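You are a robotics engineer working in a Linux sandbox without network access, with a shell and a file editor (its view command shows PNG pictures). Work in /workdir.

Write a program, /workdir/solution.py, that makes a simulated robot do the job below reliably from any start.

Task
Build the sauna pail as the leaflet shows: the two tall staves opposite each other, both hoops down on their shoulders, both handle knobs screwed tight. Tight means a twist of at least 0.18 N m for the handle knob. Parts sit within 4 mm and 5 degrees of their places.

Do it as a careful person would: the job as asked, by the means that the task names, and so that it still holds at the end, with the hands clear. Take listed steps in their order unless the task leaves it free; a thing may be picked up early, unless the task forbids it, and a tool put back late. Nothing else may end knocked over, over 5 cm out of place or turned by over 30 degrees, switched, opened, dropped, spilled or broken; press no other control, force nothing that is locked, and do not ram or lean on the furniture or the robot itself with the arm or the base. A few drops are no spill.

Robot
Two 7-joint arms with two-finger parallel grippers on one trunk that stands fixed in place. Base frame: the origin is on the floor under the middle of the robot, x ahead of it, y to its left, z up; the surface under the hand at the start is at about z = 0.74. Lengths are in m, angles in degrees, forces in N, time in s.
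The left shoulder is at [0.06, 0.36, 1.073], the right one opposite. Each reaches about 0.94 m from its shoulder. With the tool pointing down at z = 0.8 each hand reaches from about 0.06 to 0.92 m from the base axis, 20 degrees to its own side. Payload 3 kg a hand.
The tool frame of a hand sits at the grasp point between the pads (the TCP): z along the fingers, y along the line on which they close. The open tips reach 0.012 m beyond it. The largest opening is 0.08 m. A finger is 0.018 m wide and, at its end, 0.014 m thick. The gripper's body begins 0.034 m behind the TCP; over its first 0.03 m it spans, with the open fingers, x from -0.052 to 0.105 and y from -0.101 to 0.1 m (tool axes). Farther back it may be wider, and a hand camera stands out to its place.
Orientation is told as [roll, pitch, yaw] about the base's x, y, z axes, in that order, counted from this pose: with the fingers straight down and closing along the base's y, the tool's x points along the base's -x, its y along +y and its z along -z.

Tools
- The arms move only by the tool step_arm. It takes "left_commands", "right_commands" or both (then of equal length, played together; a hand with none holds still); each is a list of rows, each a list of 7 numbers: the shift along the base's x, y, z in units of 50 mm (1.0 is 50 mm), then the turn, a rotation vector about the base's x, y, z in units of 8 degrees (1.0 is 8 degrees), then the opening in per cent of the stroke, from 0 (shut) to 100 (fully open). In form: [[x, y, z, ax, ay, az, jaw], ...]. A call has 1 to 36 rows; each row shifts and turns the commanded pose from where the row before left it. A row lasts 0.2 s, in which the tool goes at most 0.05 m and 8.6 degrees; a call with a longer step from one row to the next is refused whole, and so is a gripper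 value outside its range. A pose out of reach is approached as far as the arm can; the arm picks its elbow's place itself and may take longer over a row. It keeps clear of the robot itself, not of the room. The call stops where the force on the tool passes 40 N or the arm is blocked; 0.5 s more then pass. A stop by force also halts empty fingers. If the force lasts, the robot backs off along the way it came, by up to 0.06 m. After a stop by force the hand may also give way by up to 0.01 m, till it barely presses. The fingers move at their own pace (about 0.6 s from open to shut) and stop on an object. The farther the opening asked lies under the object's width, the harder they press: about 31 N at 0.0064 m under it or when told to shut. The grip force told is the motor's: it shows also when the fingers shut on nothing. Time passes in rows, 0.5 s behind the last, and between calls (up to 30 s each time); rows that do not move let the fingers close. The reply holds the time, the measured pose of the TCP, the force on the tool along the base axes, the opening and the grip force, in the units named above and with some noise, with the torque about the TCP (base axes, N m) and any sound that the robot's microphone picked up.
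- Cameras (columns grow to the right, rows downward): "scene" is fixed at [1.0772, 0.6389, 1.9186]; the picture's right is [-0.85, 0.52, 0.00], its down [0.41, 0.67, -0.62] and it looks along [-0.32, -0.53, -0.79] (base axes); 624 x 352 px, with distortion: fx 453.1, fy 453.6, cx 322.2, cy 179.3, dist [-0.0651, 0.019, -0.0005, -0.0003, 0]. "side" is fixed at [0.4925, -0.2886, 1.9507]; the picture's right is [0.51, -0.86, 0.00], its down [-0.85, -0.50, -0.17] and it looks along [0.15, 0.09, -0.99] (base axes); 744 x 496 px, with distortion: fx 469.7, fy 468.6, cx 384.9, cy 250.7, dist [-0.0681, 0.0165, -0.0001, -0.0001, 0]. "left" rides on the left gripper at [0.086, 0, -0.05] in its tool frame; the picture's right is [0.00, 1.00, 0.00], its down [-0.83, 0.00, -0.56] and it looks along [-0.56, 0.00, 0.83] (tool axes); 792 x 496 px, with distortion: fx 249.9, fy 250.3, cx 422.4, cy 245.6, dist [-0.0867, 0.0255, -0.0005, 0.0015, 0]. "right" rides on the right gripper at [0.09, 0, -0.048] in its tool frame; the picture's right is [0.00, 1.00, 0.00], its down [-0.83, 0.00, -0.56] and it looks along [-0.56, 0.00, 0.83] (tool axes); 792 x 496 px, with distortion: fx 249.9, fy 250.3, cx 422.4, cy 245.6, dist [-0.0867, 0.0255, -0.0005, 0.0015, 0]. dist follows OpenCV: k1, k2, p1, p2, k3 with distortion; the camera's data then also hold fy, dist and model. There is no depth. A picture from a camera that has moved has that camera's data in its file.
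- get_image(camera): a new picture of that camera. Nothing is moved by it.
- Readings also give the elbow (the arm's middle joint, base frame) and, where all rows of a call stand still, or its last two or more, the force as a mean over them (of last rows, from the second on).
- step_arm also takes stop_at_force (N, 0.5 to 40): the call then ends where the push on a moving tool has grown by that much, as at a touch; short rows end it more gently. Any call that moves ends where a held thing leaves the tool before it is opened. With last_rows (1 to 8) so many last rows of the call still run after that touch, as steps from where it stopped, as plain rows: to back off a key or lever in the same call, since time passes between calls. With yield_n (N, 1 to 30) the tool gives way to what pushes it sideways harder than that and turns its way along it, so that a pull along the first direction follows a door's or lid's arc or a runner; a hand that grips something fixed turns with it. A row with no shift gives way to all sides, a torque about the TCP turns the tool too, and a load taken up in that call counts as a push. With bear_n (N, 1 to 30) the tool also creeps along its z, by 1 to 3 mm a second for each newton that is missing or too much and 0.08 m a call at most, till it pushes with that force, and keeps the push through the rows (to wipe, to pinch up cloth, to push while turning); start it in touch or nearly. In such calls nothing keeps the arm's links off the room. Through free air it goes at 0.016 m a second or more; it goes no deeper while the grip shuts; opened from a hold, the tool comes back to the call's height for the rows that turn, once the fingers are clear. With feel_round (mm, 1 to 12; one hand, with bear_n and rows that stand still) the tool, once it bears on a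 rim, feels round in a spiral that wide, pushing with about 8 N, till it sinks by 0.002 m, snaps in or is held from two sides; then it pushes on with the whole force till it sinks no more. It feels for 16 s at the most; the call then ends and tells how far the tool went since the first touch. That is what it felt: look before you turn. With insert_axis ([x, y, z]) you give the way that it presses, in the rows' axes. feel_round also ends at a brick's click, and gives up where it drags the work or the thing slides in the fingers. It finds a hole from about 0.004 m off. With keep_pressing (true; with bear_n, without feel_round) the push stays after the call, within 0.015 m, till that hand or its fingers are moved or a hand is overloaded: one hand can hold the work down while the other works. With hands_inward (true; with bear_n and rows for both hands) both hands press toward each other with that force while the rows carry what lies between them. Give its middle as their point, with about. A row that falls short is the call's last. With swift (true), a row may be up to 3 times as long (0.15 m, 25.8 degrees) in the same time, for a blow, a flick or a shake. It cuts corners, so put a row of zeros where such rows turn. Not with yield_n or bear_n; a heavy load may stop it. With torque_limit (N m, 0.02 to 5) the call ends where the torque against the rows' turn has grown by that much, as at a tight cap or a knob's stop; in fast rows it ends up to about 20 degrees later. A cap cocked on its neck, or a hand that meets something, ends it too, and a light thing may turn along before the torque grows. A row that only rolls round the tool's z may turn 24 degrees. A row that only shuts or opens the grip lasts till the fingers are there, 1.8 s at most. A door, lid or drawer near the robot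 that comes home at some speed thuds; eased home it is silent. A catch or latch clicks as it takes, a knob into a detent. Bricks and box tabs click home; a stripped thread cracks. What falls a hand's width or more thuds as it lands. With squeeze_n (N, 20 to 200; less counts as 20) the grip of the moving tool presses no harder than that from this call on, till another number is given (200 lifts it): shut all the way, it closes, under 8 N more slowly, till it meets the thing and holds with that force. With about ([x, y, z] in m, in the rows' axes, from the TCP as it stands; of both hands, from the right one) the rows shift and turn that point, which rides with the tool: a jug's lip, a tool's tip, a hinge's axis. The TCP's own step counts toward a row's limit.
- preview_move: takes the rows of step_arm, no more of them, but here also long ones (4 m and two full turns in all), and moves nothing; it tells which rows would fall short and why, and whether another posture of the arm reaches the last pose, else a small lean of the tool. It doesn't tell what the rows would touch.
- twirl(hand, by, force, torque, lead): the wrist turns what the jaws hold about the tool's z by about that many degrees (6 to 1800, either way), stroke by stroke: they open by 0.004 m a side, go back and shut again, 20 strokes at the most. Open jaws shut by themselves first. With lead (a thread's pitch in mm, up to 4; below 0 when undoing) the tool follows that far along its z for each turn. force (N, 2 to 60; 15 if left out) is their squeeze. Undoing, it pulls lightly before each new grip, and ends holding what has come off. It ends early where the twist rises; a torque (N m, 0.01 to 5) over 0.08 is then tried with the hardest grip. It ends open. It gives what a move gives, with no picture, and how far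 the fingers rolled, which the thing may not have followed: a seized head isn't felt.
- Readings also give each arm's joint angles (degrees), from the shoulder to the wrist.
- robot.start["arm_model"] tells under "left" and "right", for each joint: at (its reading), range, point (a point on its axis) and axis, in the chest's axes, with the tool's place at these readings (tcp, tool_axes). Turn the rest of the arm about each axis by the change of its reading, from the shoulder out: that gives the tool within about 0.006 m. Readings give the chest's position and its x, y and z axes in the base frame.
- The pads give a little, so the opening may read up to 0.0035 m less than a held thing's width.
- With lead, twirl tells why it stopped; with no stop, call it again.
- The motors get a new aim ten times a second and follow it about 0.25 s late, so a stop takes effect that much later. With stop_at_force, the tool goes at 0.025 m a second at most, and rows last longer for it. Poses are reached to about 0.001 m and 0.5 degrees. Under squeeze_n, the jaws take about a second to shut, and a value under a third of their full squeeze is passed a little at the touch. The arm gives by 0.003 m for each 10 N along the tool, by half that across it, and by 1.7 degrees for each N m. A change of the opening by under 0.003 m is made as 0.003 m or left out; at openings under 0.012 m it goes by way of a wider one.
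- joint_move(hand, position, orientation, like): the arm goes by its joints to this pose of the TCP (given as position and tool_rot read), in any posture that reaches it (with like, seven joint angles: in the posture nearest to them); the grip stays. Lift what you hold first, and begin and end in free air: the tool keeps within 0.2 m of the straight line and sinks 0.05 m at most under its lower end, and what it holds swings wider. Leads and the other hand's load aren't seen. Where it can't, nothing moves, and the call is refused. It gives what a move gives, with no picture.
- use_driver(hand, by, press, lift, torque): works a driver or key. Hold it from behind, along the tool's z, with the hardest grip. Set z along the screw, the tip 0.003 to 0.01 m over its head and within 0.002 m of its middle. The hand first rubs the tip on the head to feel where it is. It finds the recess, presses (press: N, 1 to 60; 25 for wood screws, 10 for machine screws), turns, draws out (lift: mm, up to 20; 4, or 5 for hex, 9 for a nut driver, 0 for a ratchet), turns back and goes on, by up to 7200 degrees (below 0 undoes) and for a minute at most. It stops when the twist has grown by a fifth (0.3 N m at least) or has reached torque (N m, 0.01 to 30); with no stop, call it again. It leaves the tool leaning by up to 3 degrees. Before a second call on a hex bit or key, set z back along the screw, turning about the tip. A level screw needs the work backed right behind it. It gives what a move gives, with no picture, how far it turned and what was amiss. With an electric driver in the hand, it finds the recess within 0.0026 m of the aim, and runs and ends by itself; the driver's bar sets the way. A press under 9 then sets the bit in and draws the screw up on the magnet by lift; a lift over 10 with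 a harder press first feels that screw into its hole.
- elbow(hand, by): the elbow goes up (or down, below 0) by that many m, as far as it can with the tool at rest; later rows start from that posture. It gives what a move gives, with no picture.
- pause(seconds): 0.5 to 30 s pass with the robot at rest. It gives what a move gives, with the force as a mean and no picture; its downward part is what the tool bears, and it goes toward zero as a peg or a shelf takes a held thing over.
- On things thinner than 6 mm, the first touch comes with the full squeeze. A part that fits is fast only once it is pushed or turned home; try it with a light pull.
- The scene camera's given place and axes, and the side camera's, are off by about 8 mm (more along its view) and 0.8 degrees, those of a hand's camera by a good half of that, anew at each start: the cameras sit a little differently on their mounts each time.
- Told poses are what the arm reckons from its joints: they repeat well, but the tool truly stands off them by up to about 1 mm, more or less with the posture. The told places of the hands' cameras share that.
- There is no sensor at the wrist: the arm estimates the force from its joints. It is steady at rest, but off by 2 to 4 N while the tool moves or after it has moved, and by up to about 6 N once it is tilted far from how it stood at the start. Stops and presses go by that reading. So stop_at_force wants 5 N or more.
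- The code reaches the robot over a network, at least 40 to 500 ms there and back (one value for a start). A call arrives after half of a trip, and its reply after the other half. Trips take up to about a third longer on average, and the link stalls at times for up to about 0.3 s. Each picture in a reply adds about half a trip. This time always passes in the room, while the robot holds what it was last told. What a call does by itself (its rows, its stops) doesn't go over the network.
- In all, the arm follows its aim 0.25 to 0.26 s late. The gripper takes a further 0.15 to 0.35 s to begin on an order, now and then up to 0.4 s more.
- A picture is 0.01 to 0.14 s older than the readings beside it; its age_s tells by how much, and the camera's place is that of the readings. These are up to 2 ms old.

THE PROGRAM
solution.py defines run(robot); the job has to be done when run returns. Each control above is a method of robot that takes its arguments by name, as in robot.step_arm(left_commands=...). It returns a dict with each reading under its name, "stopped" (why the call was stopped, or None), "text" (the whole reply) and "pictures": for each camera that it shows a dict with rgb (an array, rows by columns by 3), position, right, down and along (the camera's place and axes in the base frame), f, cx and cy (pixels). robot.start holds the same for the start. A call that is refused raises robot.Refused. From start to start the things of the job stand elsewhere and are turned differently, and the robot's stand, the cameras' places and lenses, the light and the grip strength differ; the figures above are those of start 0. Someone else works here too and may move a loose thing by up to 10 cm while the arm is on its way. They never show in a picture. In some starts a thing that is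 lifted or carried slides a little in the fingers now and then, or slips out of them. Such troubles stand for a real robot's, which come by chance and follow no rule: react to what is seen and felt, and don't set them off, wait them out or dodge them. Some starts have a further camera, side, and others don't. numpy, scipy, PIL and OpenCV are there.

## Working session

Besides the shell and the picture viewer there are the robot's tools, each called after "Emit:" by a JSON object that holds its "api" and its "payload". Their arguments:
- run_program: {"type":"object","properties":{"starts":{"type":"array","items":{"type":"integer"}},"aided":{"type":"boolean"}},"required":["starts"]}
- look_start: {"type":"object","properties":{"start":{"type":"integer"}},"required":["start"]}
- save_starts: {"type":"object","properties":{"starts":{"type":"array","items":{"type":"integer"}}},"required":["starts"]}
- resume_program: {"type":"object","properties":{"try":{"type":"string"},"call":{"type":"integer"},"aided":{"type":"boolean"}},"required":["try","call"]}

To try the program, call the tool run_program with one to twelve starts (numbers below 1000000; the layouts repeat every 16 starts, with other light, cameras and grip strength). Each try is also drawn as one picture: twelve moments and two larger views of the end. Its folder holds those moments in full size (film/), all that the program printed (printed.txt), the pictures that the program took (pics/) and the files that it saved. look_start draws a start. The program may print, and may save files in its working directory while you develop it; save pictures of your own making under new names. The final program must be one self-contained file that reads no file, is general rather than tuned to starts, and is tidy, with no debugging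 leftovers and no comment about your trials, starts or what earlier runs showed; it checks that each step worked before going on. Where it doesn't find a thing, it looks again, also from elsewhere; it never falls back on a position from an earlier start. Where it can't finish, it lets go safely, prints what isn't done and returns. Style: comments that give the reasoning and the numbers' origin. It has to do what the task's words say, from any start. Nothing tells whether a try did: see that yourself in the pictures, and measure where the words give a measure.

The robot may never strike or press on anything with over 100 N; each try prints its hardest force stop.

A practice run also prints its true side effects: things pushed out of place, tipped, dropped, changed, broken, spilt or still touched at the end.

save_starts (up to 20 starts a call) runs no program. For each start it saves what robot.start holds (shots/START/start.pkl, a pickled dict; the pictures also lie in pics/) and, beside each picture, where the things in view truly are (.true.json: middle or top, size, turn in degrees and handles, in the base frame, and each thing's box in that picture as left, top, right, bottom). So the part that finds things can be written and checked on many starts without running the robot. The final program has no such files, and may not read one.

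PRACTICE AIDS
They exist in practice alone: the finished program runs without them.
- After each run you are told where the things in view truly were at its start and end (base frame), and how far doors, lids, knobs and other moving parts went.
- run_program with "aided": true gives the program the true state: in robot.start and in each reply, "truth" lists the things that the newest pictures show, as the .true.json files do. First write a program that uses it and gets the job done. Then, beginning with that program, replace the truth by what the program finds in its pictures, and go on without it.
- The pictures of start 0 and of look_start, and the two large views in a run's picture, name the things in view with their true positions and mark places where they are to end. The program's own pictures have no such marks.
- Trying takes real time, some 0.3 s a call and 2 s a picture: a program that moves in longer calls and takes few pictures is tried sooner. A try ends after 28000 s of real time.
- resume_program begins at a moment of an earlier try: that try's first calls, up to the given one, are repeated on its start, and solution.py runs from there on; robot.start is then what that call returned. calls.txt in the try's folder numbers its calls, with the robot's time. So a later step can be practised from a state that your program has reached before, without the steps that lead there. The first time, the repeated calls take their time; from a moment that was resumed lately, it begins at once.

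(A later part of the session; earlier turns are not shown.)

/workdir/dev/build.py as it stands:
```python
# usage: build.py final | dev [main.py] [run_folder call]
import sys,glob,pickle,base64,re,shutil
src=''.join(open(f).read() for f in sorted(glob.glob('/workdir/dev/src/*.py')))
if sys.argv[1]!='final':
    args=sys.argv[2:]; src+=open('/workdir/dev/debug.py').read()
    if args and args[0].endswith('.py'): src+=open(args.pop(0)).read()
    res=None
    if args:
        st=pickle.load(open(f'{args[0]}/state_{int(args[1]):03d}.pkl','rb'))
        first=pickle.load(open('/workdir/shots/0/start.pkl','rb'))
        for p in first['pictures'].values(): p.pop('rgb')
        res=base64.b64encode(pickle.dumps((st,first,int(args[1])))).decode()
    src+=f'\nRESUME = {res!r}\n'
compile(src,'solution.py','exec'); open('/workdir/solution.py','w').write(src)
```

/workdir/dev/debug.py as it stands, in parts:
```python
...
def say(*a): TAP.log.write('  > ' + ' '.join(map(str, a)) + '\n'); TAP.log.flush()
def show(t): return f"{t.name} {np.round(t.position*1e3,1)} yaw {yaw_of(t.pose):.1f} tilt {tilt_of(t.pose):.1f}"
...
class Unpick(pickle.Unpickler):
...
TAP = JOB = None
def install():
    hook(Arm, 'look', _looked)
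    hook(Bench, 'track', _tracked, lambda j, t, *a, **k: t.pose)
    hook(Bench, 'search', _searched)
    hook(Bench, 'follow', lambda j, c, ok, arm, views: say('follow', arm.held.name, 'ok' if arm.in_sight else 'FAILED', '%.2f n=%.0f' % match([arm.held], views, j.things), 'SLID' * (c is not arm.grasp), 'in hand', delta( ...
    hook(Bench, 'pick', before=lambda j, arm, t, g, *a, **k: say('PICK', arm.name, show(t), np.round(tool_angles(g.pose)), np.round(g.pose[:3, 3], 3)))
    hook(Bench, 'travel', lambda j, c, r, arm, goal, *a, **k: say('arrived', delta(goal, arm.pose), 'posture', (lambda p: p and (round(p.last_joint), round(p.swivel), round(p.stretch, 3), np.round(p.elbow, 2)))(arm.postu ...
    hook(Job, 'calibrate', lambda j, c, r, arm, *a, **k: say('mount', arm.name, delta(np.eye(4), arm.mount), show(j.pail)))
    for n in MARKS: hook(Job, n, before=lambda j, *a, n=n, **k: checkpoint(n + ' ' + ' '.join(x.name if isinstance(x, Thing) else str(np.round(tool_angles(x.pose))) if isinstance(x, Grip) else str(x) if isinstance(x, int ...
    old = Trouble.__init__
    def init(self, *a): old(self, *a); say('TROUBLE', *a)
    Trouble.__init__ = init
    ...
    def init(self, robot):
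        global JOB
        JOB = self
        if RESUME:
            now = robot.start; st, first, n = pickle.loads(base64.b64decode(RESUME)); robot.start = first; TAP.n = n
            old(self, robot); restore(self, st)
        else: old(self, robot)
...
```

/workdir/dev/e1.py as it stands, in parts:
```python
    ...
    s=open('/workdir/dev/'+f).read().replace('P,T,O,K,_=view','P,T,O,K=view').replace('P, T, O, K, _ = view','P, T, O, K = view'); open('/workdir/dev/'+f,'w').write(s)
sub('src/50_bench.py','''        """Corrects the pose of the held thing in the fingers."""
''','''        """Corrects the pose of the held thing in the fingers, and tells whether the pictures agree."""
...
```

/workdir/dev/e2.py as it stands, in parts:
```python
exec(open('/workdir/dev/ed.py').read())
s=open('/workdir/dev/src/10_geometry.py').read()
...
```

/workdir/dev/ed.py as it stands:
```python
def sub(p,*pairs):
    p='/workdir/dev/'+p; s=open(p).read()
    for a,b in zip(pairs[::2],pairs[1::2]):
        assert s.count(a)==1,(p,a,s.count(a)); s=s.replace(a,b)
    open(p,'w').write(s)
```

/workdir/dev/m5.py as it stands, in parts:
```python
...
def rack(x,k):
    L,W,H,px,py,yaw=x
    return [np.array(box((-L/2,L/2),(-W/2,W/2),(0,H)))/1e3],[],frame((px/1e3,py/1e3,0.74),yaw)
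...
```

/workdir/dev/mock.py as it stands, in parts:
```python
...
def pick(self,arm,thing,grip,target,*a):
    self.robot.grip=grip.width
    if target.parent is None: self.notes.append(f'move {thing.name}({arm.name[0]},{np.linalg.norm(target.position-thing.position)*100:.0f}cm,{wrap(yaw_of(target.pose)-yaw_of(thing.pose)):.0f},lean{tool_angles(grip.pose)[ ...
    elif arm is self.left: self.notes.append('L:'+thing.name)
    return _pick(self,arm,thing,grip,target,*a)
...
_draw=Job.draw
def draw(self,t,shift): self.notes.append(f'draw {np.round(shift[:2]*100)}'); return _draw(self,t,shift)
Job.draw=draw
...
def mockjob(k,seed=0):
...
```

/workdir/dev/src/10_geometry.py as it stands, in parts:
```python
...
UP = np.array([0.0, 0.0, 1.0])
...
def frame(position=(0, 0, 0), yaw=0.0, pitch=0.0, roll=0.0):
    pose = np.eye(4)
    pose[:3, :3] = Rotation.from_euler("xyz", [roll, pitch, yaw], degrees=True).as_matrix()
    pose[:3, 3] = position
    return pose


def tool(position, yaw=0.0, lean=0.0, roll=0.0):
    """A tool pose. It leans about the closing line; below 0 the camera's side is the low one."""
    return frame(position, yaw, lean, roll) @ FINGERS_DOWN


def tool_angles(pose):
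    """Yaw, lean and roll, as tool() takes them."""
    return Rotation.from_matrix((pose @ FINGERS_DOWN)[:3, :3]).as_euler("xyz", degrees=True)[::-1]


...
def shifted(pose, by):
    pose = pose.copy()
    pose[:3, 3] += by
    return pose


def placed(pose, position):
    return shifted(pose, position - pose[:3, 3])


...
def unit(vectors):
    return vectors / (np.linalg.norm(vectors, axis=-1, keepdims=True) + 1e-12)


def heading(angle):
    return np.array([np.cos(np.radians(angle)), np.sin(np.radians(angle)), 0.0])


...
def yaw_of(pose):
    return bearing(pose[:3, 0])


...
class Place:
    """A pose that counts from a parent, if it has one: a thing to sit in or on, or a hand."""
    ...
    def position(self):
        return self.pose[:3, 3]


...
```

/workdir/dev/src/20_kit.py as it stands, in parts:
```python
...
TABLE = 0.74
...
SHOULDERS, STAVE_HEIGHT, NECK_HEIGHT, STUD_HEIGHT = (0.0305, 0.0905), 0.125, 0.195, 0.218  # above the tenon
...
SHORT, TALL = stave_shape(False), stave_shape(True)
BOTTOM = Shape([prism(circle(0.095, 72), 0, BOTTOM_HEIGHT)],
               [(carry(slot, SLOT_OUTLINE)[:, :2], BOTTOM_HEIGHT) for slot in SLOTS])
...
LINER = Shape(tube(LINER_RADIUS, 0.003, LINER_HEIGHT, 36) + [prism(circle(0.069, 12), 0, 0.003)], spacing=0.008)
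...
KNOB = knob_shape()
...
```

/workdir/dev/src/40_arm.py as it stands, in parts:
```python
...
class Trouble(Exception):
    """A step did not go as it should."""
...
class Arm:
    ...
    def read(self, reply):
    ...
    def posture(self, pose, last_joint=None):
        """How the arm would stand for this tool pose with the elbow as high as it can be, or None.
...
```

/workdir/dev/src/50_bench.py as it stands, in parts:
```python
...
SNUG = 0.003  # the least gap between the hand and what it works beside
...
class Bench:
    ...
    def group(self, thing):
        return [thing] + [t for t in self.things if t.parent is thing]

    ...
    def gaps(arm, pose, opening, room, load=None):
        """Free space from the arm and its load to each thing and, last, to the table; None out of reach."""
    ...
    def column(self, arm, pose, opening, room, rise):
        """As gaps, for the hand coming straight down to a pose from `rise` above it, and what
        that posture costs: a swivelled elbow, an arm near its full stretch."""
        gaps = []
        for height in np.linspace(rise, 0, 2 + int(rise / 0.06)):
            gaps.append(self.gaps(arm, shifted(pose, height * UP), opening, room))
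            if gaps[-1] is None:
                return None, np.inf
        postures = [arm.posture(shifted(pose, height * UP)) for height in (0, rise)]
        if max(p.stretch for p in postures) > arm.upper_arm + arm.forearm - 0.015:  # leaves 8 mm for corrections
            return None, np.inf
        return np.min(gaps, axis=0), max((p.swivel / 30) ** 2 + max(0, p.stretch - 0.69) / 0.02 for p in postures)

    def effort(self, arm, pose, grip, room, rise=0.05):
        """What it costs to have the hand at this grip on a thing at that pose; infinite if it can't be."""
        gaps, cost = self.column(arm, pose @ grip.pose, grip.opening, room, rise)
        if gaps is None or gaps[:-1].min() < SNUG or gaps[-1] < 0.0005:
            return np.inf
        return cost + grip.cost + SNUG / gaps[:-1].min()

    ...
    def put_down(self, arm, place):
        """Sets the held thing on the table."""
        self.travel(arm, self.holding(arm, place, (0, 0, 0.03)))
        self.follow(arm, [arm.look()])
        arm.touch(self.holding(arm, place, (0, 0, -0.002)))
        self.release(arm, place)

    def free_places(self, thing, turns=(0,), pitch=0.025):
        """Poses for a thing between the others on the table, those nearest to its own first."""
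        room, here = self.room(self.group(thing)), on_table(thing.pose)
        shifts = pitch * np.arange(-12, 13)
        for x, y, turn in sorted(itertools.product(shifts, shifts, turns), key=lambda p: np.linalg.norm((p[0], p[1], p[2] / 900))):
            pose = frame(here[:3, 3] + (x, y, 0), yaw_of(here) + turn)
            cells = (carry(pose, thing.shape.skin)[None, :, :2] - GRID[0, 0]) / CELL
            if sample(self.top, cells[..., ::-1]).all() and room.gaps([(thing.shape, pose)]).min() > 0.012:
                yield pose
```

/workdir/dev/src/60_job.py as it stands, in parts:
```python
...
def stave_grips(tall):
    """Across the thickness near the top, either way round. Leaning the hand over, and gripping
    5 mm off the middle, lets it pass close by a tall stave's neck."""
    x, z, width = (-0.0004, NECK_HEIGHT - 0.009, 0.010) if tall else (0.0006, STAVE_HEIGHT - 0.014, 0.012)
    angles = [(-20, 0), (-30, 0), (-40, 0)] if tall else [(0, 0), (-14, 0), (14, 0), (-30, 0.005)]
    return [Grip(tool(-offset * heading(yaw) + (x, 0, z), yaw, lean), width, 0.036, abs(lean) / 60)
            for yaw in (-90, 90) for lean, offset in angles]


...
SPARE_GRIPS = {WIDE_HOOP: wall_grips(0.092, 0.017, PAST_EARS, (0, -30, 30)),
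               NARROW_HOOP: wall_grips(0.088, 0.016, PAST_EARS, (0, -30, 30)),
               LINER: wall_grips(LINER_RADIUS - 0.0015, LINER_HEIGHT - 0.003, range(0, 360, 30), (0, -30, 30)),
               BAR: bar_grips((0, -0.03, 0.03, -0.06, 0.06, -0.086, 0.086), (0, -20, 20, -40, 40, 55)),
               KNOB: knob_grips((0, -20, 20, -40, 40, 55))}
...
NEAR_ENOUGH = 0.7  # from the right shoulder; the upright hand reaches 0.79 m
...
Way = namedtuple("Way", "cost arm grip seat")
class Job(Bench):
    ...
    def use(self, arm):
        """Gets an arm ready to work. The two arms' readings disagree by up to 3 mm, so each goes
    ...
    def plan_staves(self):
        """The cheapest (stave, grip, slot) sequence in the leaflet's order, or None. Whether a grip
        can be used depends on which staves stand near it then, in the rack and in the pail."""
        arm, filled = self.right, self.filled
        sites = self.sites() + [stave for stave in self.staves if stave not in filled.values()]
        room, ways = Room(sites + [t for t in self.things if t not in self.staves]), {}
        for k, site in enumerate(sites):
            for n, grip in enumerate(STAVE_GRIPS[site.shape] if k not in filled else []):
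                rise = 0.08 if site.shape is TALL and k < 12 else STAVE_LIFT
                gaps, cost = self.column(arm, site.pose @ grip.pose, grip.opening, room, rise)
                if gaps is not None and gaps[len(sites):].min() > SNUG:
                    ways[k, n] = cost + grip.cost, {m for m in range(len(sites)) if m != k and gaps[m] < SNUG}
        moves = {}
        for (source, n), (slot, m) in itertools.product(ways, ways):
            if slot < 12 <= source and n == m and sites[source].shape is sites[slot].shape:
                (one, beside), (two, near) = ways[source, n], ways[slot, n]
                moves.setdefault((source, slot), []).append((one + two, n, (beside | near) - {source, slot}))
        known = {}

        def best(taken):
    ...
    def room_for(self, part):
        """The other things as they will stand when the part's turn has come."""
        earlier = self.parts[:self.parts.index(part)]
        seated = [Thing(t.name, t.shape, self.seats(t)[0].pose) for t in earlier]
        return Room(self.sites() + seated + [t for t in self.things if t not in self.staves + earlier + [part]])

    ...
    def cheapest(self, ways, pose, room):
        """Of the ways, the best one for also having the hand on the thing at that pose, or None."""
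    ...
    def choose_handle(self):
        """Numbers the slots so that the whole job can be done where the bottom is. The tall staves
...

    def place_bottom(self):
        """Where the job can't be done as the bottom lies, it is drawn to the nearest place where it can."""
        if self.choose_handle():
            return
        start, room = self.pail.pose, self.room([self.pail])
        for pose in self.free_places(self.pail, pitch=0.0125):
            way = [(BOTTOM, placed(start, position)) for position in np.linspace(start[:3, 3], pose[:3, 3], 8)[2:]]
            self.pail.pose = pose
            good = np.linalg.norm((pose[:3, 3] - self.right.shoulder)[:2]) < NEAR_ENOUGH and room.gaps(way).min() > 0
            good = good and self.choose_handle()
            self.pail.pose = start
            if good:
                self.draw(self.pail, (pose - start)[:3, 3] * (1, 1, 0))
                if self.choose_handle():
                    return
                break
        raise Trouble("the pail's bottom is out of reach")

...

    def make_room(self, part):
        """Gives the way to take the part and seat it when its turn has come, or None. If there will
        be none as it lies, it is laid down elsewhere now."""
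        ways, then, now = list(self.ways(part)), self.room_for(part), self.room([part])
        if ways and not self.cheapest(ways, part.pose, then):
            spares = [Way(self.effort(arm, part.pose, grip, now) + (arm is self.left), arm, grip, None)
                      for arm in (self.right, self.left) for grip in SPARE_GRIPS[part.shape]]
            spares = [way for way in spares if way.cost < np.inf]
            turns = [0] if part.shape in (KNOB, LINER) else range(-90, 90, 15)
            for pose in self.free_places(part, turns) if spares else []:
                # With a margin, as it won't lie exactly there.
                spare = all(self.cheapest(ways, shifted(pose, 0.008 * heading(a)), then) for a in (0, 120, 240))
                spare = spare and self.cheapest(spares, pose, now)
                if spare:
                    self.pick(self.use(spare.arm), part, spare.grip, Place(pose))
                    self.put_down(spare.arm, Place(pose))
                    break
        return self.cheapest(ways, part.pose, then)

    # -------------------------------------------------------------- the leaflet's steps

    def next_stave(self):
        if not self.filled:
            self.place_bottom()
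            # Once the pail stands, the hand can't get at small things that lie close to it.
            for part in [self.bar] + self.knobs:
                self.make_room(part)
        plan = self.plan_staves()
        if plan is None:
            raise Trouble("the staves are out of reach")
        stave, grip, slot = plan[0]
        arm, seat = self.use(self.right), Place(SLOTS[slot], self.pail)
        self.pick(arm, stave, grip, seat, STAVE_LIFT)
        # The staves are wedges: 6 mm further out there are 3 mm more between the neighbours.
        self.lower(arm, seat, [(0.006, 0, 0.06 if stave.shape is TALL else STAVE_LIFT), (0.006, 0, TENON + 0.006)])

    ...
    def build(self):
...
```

```bash
cat /tmp/a.txt /tmp/b.txt; ps aux | grep mock | head -3
```

```text
0 ok phi=34 t=718 cpu=31 sw=29 draw [-1.  0.] move handle bar(r,19cm,0,lean0,early) L:wide hoop
1 ok phi=41 t=742 cpu=33 sw=18 move handle bar(r,13cm,-15,lean0,early) move first knob(r,3cm,0,lean0,early) L:wide hoop
2 ok phi=31 t=736 cpu=34 sw=29 move handle bar(r,8cm,0,lean0,early) L:wide hoop move narrow hoop(r,0cm,-15,lean0)
3 ok phi=29 t=715 cpu=36 sw=24 move handle bar(r,10cm,0,lean0,early) L:wide hoop
4 TROUBLE the pail's bottom is out of reach phi=-14 t=6 cpu=360 sw=2 
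7 ok phi=14 t=727 cpu=34 sw=17 draw [-5.  0.] move handle bar(r,22cm,-15,lean0,early) move wide hoop(l,0cm,30,lean0) L:wide hoop
8 ok phi=33 t=745 cpu=42 sw=20 draw [-4. -1.] move handle bar(r,18cm,-75,lean0,early) L:wide hoop
9 ok phi=21 t=730 cpu=33 sw=18 draw [-3.  0.] move handle bar(r,26cm,-45,lean0,early) L:wide hoop move narrow hoop(r,3cm,0,lean0)
10 ok phi=16 t=739 cpu=40 sw=19 draw [-4.  0.] move handle bar(r,8cm,-15,lean0,early) move wide hoop(l,0cm,15,lean0) L:wide hoop
11 ok phi=34 t=711 cpu=32 sw=33 move handle bar(r,23cm,-30,lean0,early) L:wide hoop
12 TROUBLE the pail's bottom is out of reach phi=3 t=6 cpu=198 sw=2 
13 ok phi=19 t=770 cpu=35 sw=17 draw [-3. -1.] move handle bar(r,8cm,0,lean0,early) move first knob(r,3cm,0,lean0,early) move wide hoop(l,0cm,-30,lean-30) move narrow hoop(r,4cm,30,lean0)
agent     7639  0.0  0.0   4320  2660 ?        S    03:49   0:00 grep mock
```

```bash
cd /workdir; kill -- -$(cat /tmp/bash_jobs.1000/3ba7d9b42644/pid); python - <<'E'
exec(open('dev/ed.py').read())
s=open('dev/src/60_job.py').read()
a=s.index('    def place_bottom(self):'); b=s.index('    def draw(self')
s=s[:a]+'''    def choose_site(self):
        """The least shift of the bottom after which the job can be done, small things aside."""
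        start, small = self.pail.pose, [self.bar] + self.knobs
        room = self.room([self.pail] + small)
        poses = (pose for pose in self.free_places(self.pail, pitch=0.0125, despite=small)
                 if np.linalg.norm((pose[:3, 3] - self.right.shoulder)[:2]) < NEAR_ENOUGH
                 and room.gaps([(BOTTOM, placed(start, p)) for p in np.linspace(start[:3, 3], pose[:3, 3], 8)[2:]]).min() > 0)
        for pose in itertools.chain([start], itertools.islice(poses, 60)):
            self.pail.pose = placed(start, pose[:3, 3])
            good = self.choose_handle()
            self.pail.pose = placed(self.pail.pose, start[:3, 3])
            if good:
                return (pose - start)[:3, 3] * (1, 1, 0)
        raise Trouble("there is no place for the pail within reach")

    def prepare(self):
        """Once the pail stands, it can't be drawn nearer, nor can the hand get at small things close to it."""
        shift = self.choose_site()
        for part in [self.bar] + self.knobs:
            self.make_room(part, shift)
        if shift.any():
            self.draw(self.pail, shift)
            if not self.choose_handle():
                raise Trouble("the pail's bottom did not follow")

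'''+s[b:]
a=s.index('    def make_room(self'); b=s.index("    # -------------------------------------------------------------- the leaflet's steps")
s=s[:a]+'''    def make_room(self, part, shift=np.zeros(3)):
        """Gives the way to take the part and seat it when its turn has come and the pail is shifted
        by so much, or None. If there will be none as it lies, it is laid down elsewhere now."""
        self.pail.pose = shifted(self.pail.pose, shift)
        ways, then = list(self.ways(part)), self.room_for(part)
        self.pail.pose = shifted(self.pail.pose, -shift)

        def way_from(pose):
            in_the_way = shift.any() and then.gaps([(part.shape, pose)]).min() < SNUG
            return None if in_the_way else self.cheapest(ways, pose, then)

        if ways and way_from(part.pose) is None:
            now = self.room([part])
            spares = [Way(self.effort(arm, part.pose, grip, now) + (arm is self.left), arm, grip, None)
                      for arm in (self.right, self.left) for grip in SPARE_GRIPS[part.shape]]
            spares = [way for way in spares if way.cost < np.inf]
            turns = [0] if part.shape in (KNOB, LINER) else range(-90, 90, 15)
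            for pose in self.free_places(part, turns) if spares else []:
                # With a margin, as it won't lie exactly there.
                if all(way_from(shifted(pose, 0.008 * heading(angle))) for angle in (0, 120, 240)):
                    spare = self.cheapest(spares, pose, now)
                    if spare:
                        self.pick(self.use(spare.arm), part, spare.grip, Place(pose))
                        self.put_down(spare.arm, Place(pose))
                        break
        return way_from(part.pose)

'''+s[b:]
open('dev/src/60_job.py','w').write(s)
sub('src/60_job.py','''            self.place_bottom()
            # Once the pail stands, the hand can't get at small things that lie close to it.
            for part in [self.bar] + self.knobs:
                self.make_room(part)
''','''            self.prepare()
''')
sub('src/50_bench.py','''turns=(0,), pitch=0.025):''','''turns=(0,), pitch=0.025, despite=()):''','''self.room(self.group(thing)), on_table''','''self.room([*self.group(thing), *despite]), on_table''')
E
export OMP_NUM_THREADS=1 OPENBLAS_NUM_THREADS=1; (timeout 500 python dev/mock.py q 4 5 6 0 1 2 3  > /tmp/a.txt 2>&1 &  timeout 500 python dev/mock.py q 12 7 8 9 10 11 13 >/tmp/b.txt 2>&1; wait); cat /tmp/a.txt /tmp/b.txt
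```

```text
(no output)
```

```bash
cd /workdir; cat /tmp/a.txt /tmp/b.txt; ps aux | grep mock | head -3; grep -c choose_site dev/src/60_job.py
```

```text
agent     7684  0.0  0.0   4320  2660 ?        S    03:58   0:00 grep mock
2
```

```bash
cd /workdir; cat > /tmp/t.py <<'E'
import sys; sys.argv[0]='x'
exec(open('/workdir/dev/mock.py').read())
for k in (4,12):
  J,M=mockjob(k); start=J.pail.pose; print(show(J.pail))
  for dx,dy in ((-0.04,0),(-0.06,0),(-0.08,0),(-0.06,-0.04)):
    for turn in (0,30,60):
        J.pail.pose=shifted(start,(dx,dy,0))@frame(yaw=turn); t=time.time()
        w=[len(list(itertools.islice(J.ways(p),1))) for p in J.parts]; t1=time.time()
        print(dx,dy,round(yaw_of(J.pail.pose)),round(np.linalg.norm((J.pail.position-J.right.shoulder)[:2]),3),w,J.plan_staves() is not None,round(t1-t,1),round(time.time()-t1,1),flush=True)
E
timeout 300 python /tmp/t.py
```

```text
pail [ 783.1 -208.7  740. ] yaw -13.7 tilt 0.0
-0.04 0 -14 0.7 [1, 1, 1, 1, 1, 1] False 0.0 0.6
-0.04 0 16 0.7 [1, 1, 1, 1, 0, 1] False 0.0 0.6
-0.04 0 46 0.7 [1, 1, 1, 1, 1, 1] False 0.0 0.6
-0.06 0 -14 0.68 [1, 1, 1, 1, 1, 1] False 0.0 0.7
-0.06 0 16 0.68 [1, 1, 1, 1, 1, 1] False 0.0 0.7
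-0.06 0 46 0.68 [1, 1, 1, 1, 1, 1] False 0.0 0.7
-0.08 0 -14 0.661 [1, 1, 1, 1, 1, 1] False 0.0 0.7
-0.08 0 16 0.661 [1, 1, 1, 1, 1, 1] False 0.0 0.7
-0.08 0 46 0.661 [1, 1, 1, 1, 1, 1] False 0.0 0.7
-0.06 -0.04 -14 0.673 [0, 1, 1, 1, 1, 1] False 0.1 0.6
-0.06 -0.04 16 0.673 [1, 1, 1, 1, 1, 1] False 0.0 0.6
-0.06 -0.04 46 0.673 [1, 1, 1, 1, 1, 1] False 0.0 0.7
pail [ 776.3 -188.3  740. ] yaw 2.7 tilt 0.0
-0.04 0 3 0.698 [1, 1, 1, 1, 0, 1] False 0.0 0.6
-0.04 0 33 0.698 [1, 1, 1, 1, 0, 1] False 0.0 0.6
-0.04 0 63 0.698 [1, 1, 1, 1, 1, 1] False 0.0 0.6
-0.06 0 3 0.679 [1, 1, 1, 1, 1, 1] False 0.0 0.6
-0.06 0 33 0.679 [1, 1, 1, 1, 1, 1] False 0.0 0.6
-0.06 0 63 0.679 [1, 1, 1, 1, 1, 1] False 0.0 0.7
-0.08 0 3 0.659 [1, 1, 1, 1, 1, 1] False 0.0 0.6
-0.08 0 33 0.659 [1, 1, 1, 1, 1, 1] False 0.0 0.7
-0.08 0 63 0.659 [1, 1, 1, 1, 1, 1] False 0.0 0.6
-0.06 -0.04 3 0.67 [1, 1, 1, 1, 1, 1] False 0.0 0.6
-0.06 -0.04 33 0.67 [1, 1, 1, 1, 1, 1] False 0.0 0.6
-0.06 -0.04 63 0.67 [1, 1, 1, 1, 1, 1] False 0.0 0.6
```

```bash
cd /workdir; python - <<'E'
exec(open('dev/ed.py').read())
sub('src/50_bench.py','''- 0.015:  # leaves 8 mm for corrections''','''- 0.01:  # leaves 3 mm for corrections''')
sub('src/60_job.py','''                gaps, cost = self.column(arm, site.pose @ grip.pose, grip.opening, room, rise)
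                if gaps is not None and gaps[len(sites):].min() > SNUG:''','''                gaps, cost = self.column(arm, site.pose @ grip.pose, grip.opening, room, rise)
                outside = shifted(site.pose @ frame((0.01 * (k < 12), 0, 0)) @ grip.pose, rise * UP)
                if gaps is not None and gaps[len(sites):].min() > SNUG and arm.posture(outside):''')
E
cat > /tmp/t.py <<'E'
import sys; sys.argv[0]='x'
exec(open('/workdir/dev/mock.py').read())
for k in range(14):
  J,M=mockjob(k); p=J.pail.position; a=p-J.right.shoulder; a[2]=0
  J.pail.pose=frame(J.right.shoulder*(1,1,0)+unit(a)*min(0.685,np.linalg.norm(a))+TABLE*UP,30); r=J.rack.pose
  out=[]
  for dy in (0,0.01,0.02,0.03,0.04):
      J.rack.pose=shifted(r,(dy*.7,dy*.7,0)); out.append(int(J.plan_staves() is not None))
  J.rack.pose=r
  print(k,show(J.rack),[i for i,s in enumerate(J.staves) if s.shape is TALL],out,np.round(J.right.shoulder,3),flush=True)
E
timeout 500 python /tmp/t.py
```

```text
0 rack [607.3 102.6 740. ] yaw 174.6 tilt 0.0 [6, 7] [1, 1, 1, 0, 0] [ 0.06  -0.36   1.073]
1 rack [598.6 108.1 740. ] yaw -176.5 tilt 0.0 [6, 7] [1, 1, 1, 0, 0] [ 0.06  -0.36   1.073]
2 rack [626.2  80.1 740. ] yaw 177.7 tilt 0.0 [6, 7] [1, 1, 1, 0, 0] [ 0.06  -0.36   1.073]
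3 rack [598.4  93.3 740. ] yaw 176.4 tilt 0.0 [6, 7] [1, 1, 1, 1, 0] [ 0.06  -0.36   1.073]
4 rack [634.5 100.9 740. ] yaw 179.5 tilt 0.0 [6, 7] [1, 0, 0, 0, 0] [ 0.06  -0.36   1.073]
5 rack [617.2 128.3 740. ] yaw 173.9 tilt 0.0 [6, 7] [1, 0, 0, 0, 0] [ 0.06  -0.36   1.073]
6 rack [621.  114.1 740. ] yaw -175.6 tilt 0.0 [6, 7] [1, 0, 0, 0, 0] [ 0.06  -0.36   1.073]
7 rack [618.4 121.1 740. ] yaw 176.4 tilt 0.0 [6, 7] [1, 0, 0, 0, 0] [ 0.06  -0.36   1.073]
8 rack [614.1  83.2 740. ] yaw -172.0 tilt 0.0 [6, 7] [1, 1, 1, 1, 0] [ 0.06  -0.36   1.073]
9 rack [603.7 109.5 740. ] yaw 178.7 tilt 0.0 [6, 7] [1, 1, 1, 0, 0] [ 0.06  -0.36   1.073]
10 rack [630.8  86.5 740. ] yaw 178.2 tilt 0.0 [6, 7] [1, 1, 0, 0, 0] [ 0.06  -0.36   1.073]
11 rack [611.2 115.7 740. ] yaw -176.0 tilt 0.0 [6, 7] [1, 1, 0, 0, 0] [ 0.06  -0.36   1.073]
12 rack [616.4 130.5 740. ] yaw -178.0 tilt 0.0 [6, 7] [0, 0, 0, 0, 0] [ 0.06  -0.36   1.073]
13 rack [597.2 120.8 740. ] yaw -178.4 tilt 0.0 [6, 7] [1, 1, 1, 0, 0] [ 0.06  -0.36   1.073]
```

```bash
cd /workdir; cat > /tmp/t.py <<'E'
import sys; sys.argv[0]='x'
exec(open('/workdir/dev/mock.py').read())
J,M=mockjob(12); J.pail.pose=frame((0.725,-0.2,TABLE),30); a=J.right
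for x,y,yaw in ((0.616,0.13,182),(0.636,0.135,188),(0.636,0.135,172)):
  J.rack.pose=frame((x,y,TABLE),yaw); print(x,y,yaw)
  for i in (0,1,6,7,8):
    s=J.staves[i]; z=NECK_HEIGHT-0.009 if s.shape is TALL else STAVE_HEIGHT-0.014; row=[]
    for lean in (0,-14,-30,-40,-50,-60):
        ps=[a.posture(shifted(s.pose@tool((0,0,z),-90,lean),h*UP)) for h in (0.04,0.165)]
        row.append('/'.join('%.3f'%p.stretch if p else '  -  ' for p in ps))
    print('  ',i,s.name[:5],np.round(s.position[:2],2),'  '.join(row))
E
timeout 500 python /tmp/t.py
```

```text
0.616 0.13 182
   0 short [0.58 0.26]   -  /  -    0.687/0.704  0.657/0.667  0.647/0.650  0.642/0.639  0.638/0.634
   1 short [0.58 0.21] 0.685/0.705  0.651/0.668  0.623/0.633  0.617/0.618  0.613/0.608  0.608/0.602
   6 tall  [0.64 0.26]   -  /  -      -  /  -    0.707/  -    0.692/0.709  0.682/0.694  0.676/0.683
   7 tall  [0.65 0.21]   -  /  -    0.707/  -    0.676/0.699  0.662/0.680  0.654/0.666  0.648/0.656
   8 short [0.65 0.16] 0.698/  -    0.667/0.685  0.643/0.653  0.635/0.640  0.630/0.630  0.628/0.624
0.636 0.135 188
   0 short [0.58 0.26]   -  /  -    0.696/0.712  0.668/0.679  0.658/0.663  0.652/0.652  0.648/0.646
   1 short [0.59 0.21] 0.694/  -    0.663/0.681  0.640/0.651  0.632/0.636  0.628/0.627  0.624/0.621
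   6 tall  [0.65 0.27]   -  /  -      -  /  -      -  /  -    0.709/  -    0.699/0.712  0.693/0.701
   7 tall  [0.66 0.22]   -  /  -      -  /  -    0.697/  -    0.684/0.703  0.676/0.690  0.671/0.680
   8 short [0.66 0.17]   -  /  -    0.690/0.707  0.669/0.680  0.661/0.667  0.656/0.658  0.653/0.652
0.636 0.135 172
   0 short [0.62 0.27]   -  /  -      -  /  -    0.683/0.691  0.670/0.672  0.665/0.661  0.662/0.655
   1 short [0.61 0.22]   -  /  -    0.676/0.693  0.643/0.652  0.634/0.635  0.630/0.625  0.626/0.620
   6 tall  [0.69 0.26]   -  /  -      -  /  -      -  /  -    0.707/  -    0.696/0.706  0.690/0.696
   7 tall  [0.68 0.21]   -  /  -      -  /  -    0.688/0.710  0.672/0.689  0.663/0.673  0.657/0.663
   8 short [0.67 0.16]   -  /  -    0.679/0.696  0.649/0.659  0.639/0.642  0.636/0.633  0.632/0.626
```

```bash
cd /workdir; python - <<'E'
exec(open('dev/ed.py').read())
sub('src/60_job.py','''[(-20, 0), (-30, 0), (-40, 0)] if tall''','''[(-20, 0), (-30, 0), (-40, 0), (-47, 0), (-53, 0)] if tall''')
E
cat > /tmp/t.py <<'E'
import sys; sys.argv[0]='x'
exec(open('/workdir/dev/mock.py').read())
J,M=mockjob(12); J.pail.pose=frame((0.725,-0.2,TABLE),30); a=J.right
for x,y,yaw in ((0.616,0.13,182),(0.636,0.135,188),(0.636,0.135,180),(0.636,0.135,172),(0.63,0.125,186),(0.595,0.075,172),(0.595,0.075,188),(0.636,0.075,188)):
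  J.rack.pose=frame((x,y,TABLE),yaw); plan=J.plan_staves()
  print(x,y,yaw,plan and [(J.staves.index(s),round(tool_angles(g.pose)[1]),j) for s,g,j in plan])
E
export OMP_NUM_THREADS=1 OPENBLAS_NUM_THREADS=1; timeout 500 python /tmp/t.py;  (timeout 450 python dev/mock.py q 4 5 6 0 1 2 3  > /tmp/a.txt 2>&1 &  timeout 450 python dev/mock.py q 12 7 8 9 10 11 13 >/tmp/b.txt 2>&1; wait); cat /tmp/a.txt /tmp/b.txt
```

```text
0.616 0.13 182 [(7, -40, 6), (6, -53, 0), (4, -30, 1), (1, -14, 2), (2, 0, 3), (3, 0, 4), (5, -30, 5), (0, -30, 7), (8, -14, 8), (9, 0, 9), (10, 0, 10), (11, -30, 11)]
0.636 0.135 188 [(7, -47, 0), (6, -53, 6), (1, -14, 2), (2, 0, 3), (3, 0, 4), (0, -30, 1), (4, -30, 5), (5, -30, 11), (11, 0, 10), (10, 0, 9), (8, -30, 7), (9, -14, 8)]
0.636 0.135 180 [(7, -47, 0), (6, -53, 6), (1, -14, 2), (2, 0, 3), (4, -30, 5), (3, 0, 4), (0, -30, 1), (5, -30, 11), (11, 0, 10), (10, 0, 9), (8, -30, 7), (9, -14, 8)]
0.636 0.135 172 None
0.63 0.125 186 [(7, -40, 6), (6, -53, 0), (4, -30, 1), (1, -14, 2), (2, 0, 3), (3, 0, 4), (5, -30, 5), (0, -30, 7), (8, -14, 8), (9, 0, 9), (10, 0, 10), (11, -30, 11)]
0.595 0.075 172 [(6, -30, 6), (7, -20, 0), (10, -30, 1), (1, -14, 2), (3, 0, 3), (2, 0, 4), (4, -30, 5), (5, -30, 11), (11, 0, 10), (9, 0, 9), (0, -14, 8), (8, -30, 7)]
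0.595 0.075 188 [(6, -30, 6), (7, -20, 0), (4, -30, 7), (9, 0, 8), (8, 0, 9), (3, 0, 10), (11, -30, 11), (1, -30, 1), (10, 0, 2), (0, 0, 3), (2, 0, 4), (5, -30, 5)]
0.636 0.075 188 [(7, -30, 6), (6, -40, 0), (5, -30, 7), (8, -14, 8), (2, 0, 9), (9, 0, 10), (10, -30, 11), (11, -30, 5), (1, 0, 4), (3, 0, 3), (0, -30, 1), (4, 0, 2)]
4 ok phi=16 t=736 cpu=45 sw=18 draw [-4. -2.] L:wide hoop move narrow hoop(r,4cm,0,lean0) move handle bar(r,23cm,-45,lean-20)
5 ok phi=33 t=755 cpu=42 sw=19 move handle bar(r,18cm,-60,lean0,early) draw [-4.  0.] move wide hoop(l,0cm,15,lean0) L:wide hoop
6 ok phi=23 t=732 cpu=32 sw=17 move handle bar(r,13cm,15,lean0,early) move wide hoop(l,0cm,15,lean30) L:wide hoop
0 ok phi=34 t=717 cpu=32 sw=29 move handle bar(r,19cm,0,lean0,early) draw [-1.  0.] L:wide hoop
1 ok phi=41 t=740 cpu=35 sw=18 move handle bar(r,13cm,-15,lean0,early) move first knob(r,3cm,0,lean0,early) L:wide hoop
2 ok phi=31 t=736 cpu=34 sw=29 move handle bar(r,8cm,0,lean0,early) L:wide hoop move narrow hoop(r,0cm,-15,lean0)
3 ok phi=29 t=715 cpu=33 sw=24 move handle bar(r,10cm,0,lean0,early) L:wide hoop
12 ok phi=33 t=755 cpu=39 sw=21 move handle bar(r,10cm,-15,lean0,early) draw [-4. -1.] L:wide hoop
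7 ok phi=14 t=724 cpu=36 sw=27 move handle bar(r,18cm,0,lean0,early) draw [-5.  0.] move wide hoop(l,0cm,30,lean0) L:wide hoop
8 ok phi=33 t=744 cpu=44 sw=20 move handle bar(r,18cm,-45,lean0,early) draw [-4.  0.] L:wide hoop
9 ok phi=21 t=726 cpu=39 sw=18 move handle bar(r,27cm,-45,lean0,early) draw [-1.  0.] L:wide hoop move narrow hoop(r,4cm,0,lean0)
10 ok phi=16 t=743 cpu=36 sw=19 move handle bar(r,8cm,-15,lean0,early) draw [-3. -1.] move wide hoop(l,0cm,15,lean0) L:wide hoop
11 ok phi=34 t=709 cpu=30 sw=33 move handle bar(r,23cm,-30,lean0,early) L:wide hoop
13 ok phi=19 t=751 cpu=34 sw=17 move handle bar(r,8cm,0,lean0,early) draw [-3.  0.] move wide hoop(l,0cm,-30,lean-30) move narrow hoop(r,4cm,-15,lean0)
```

```bash
cd /workdir; python - <<'E'
exec(open('dev/ed.py').read())
sub('src/50_bench.py','pitch * np.arange(-12, 13)','pitch * np.arange(-16, 17)')
sub('debug.py',"""    old = Trouble.__init__
""","""    build = Job.build
    def logged(self):
        try: build(self)
        except Trouble as e:
            say('GAVE UP', e, ' < '.join(f'{f.name}:{f.lineno}' for f in traceback.extract_tb((e.__cause__ or e).__traceback__)[::-1] if f.name != 'new')); raise
    Job.build = logged
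    old = Trouble.__init__
""","""def init(self, *a): old(self, *a); say('TROUBLE', *a)""","""def init(self, *a): old(self, *a); say('TROUBLE', *a); print(TAP.n, *a)""")
E
rm -rf dev/src_v3; cp -r dev/src dev/src_v3; python dev/build.py dev
```

```text
(no output)
```

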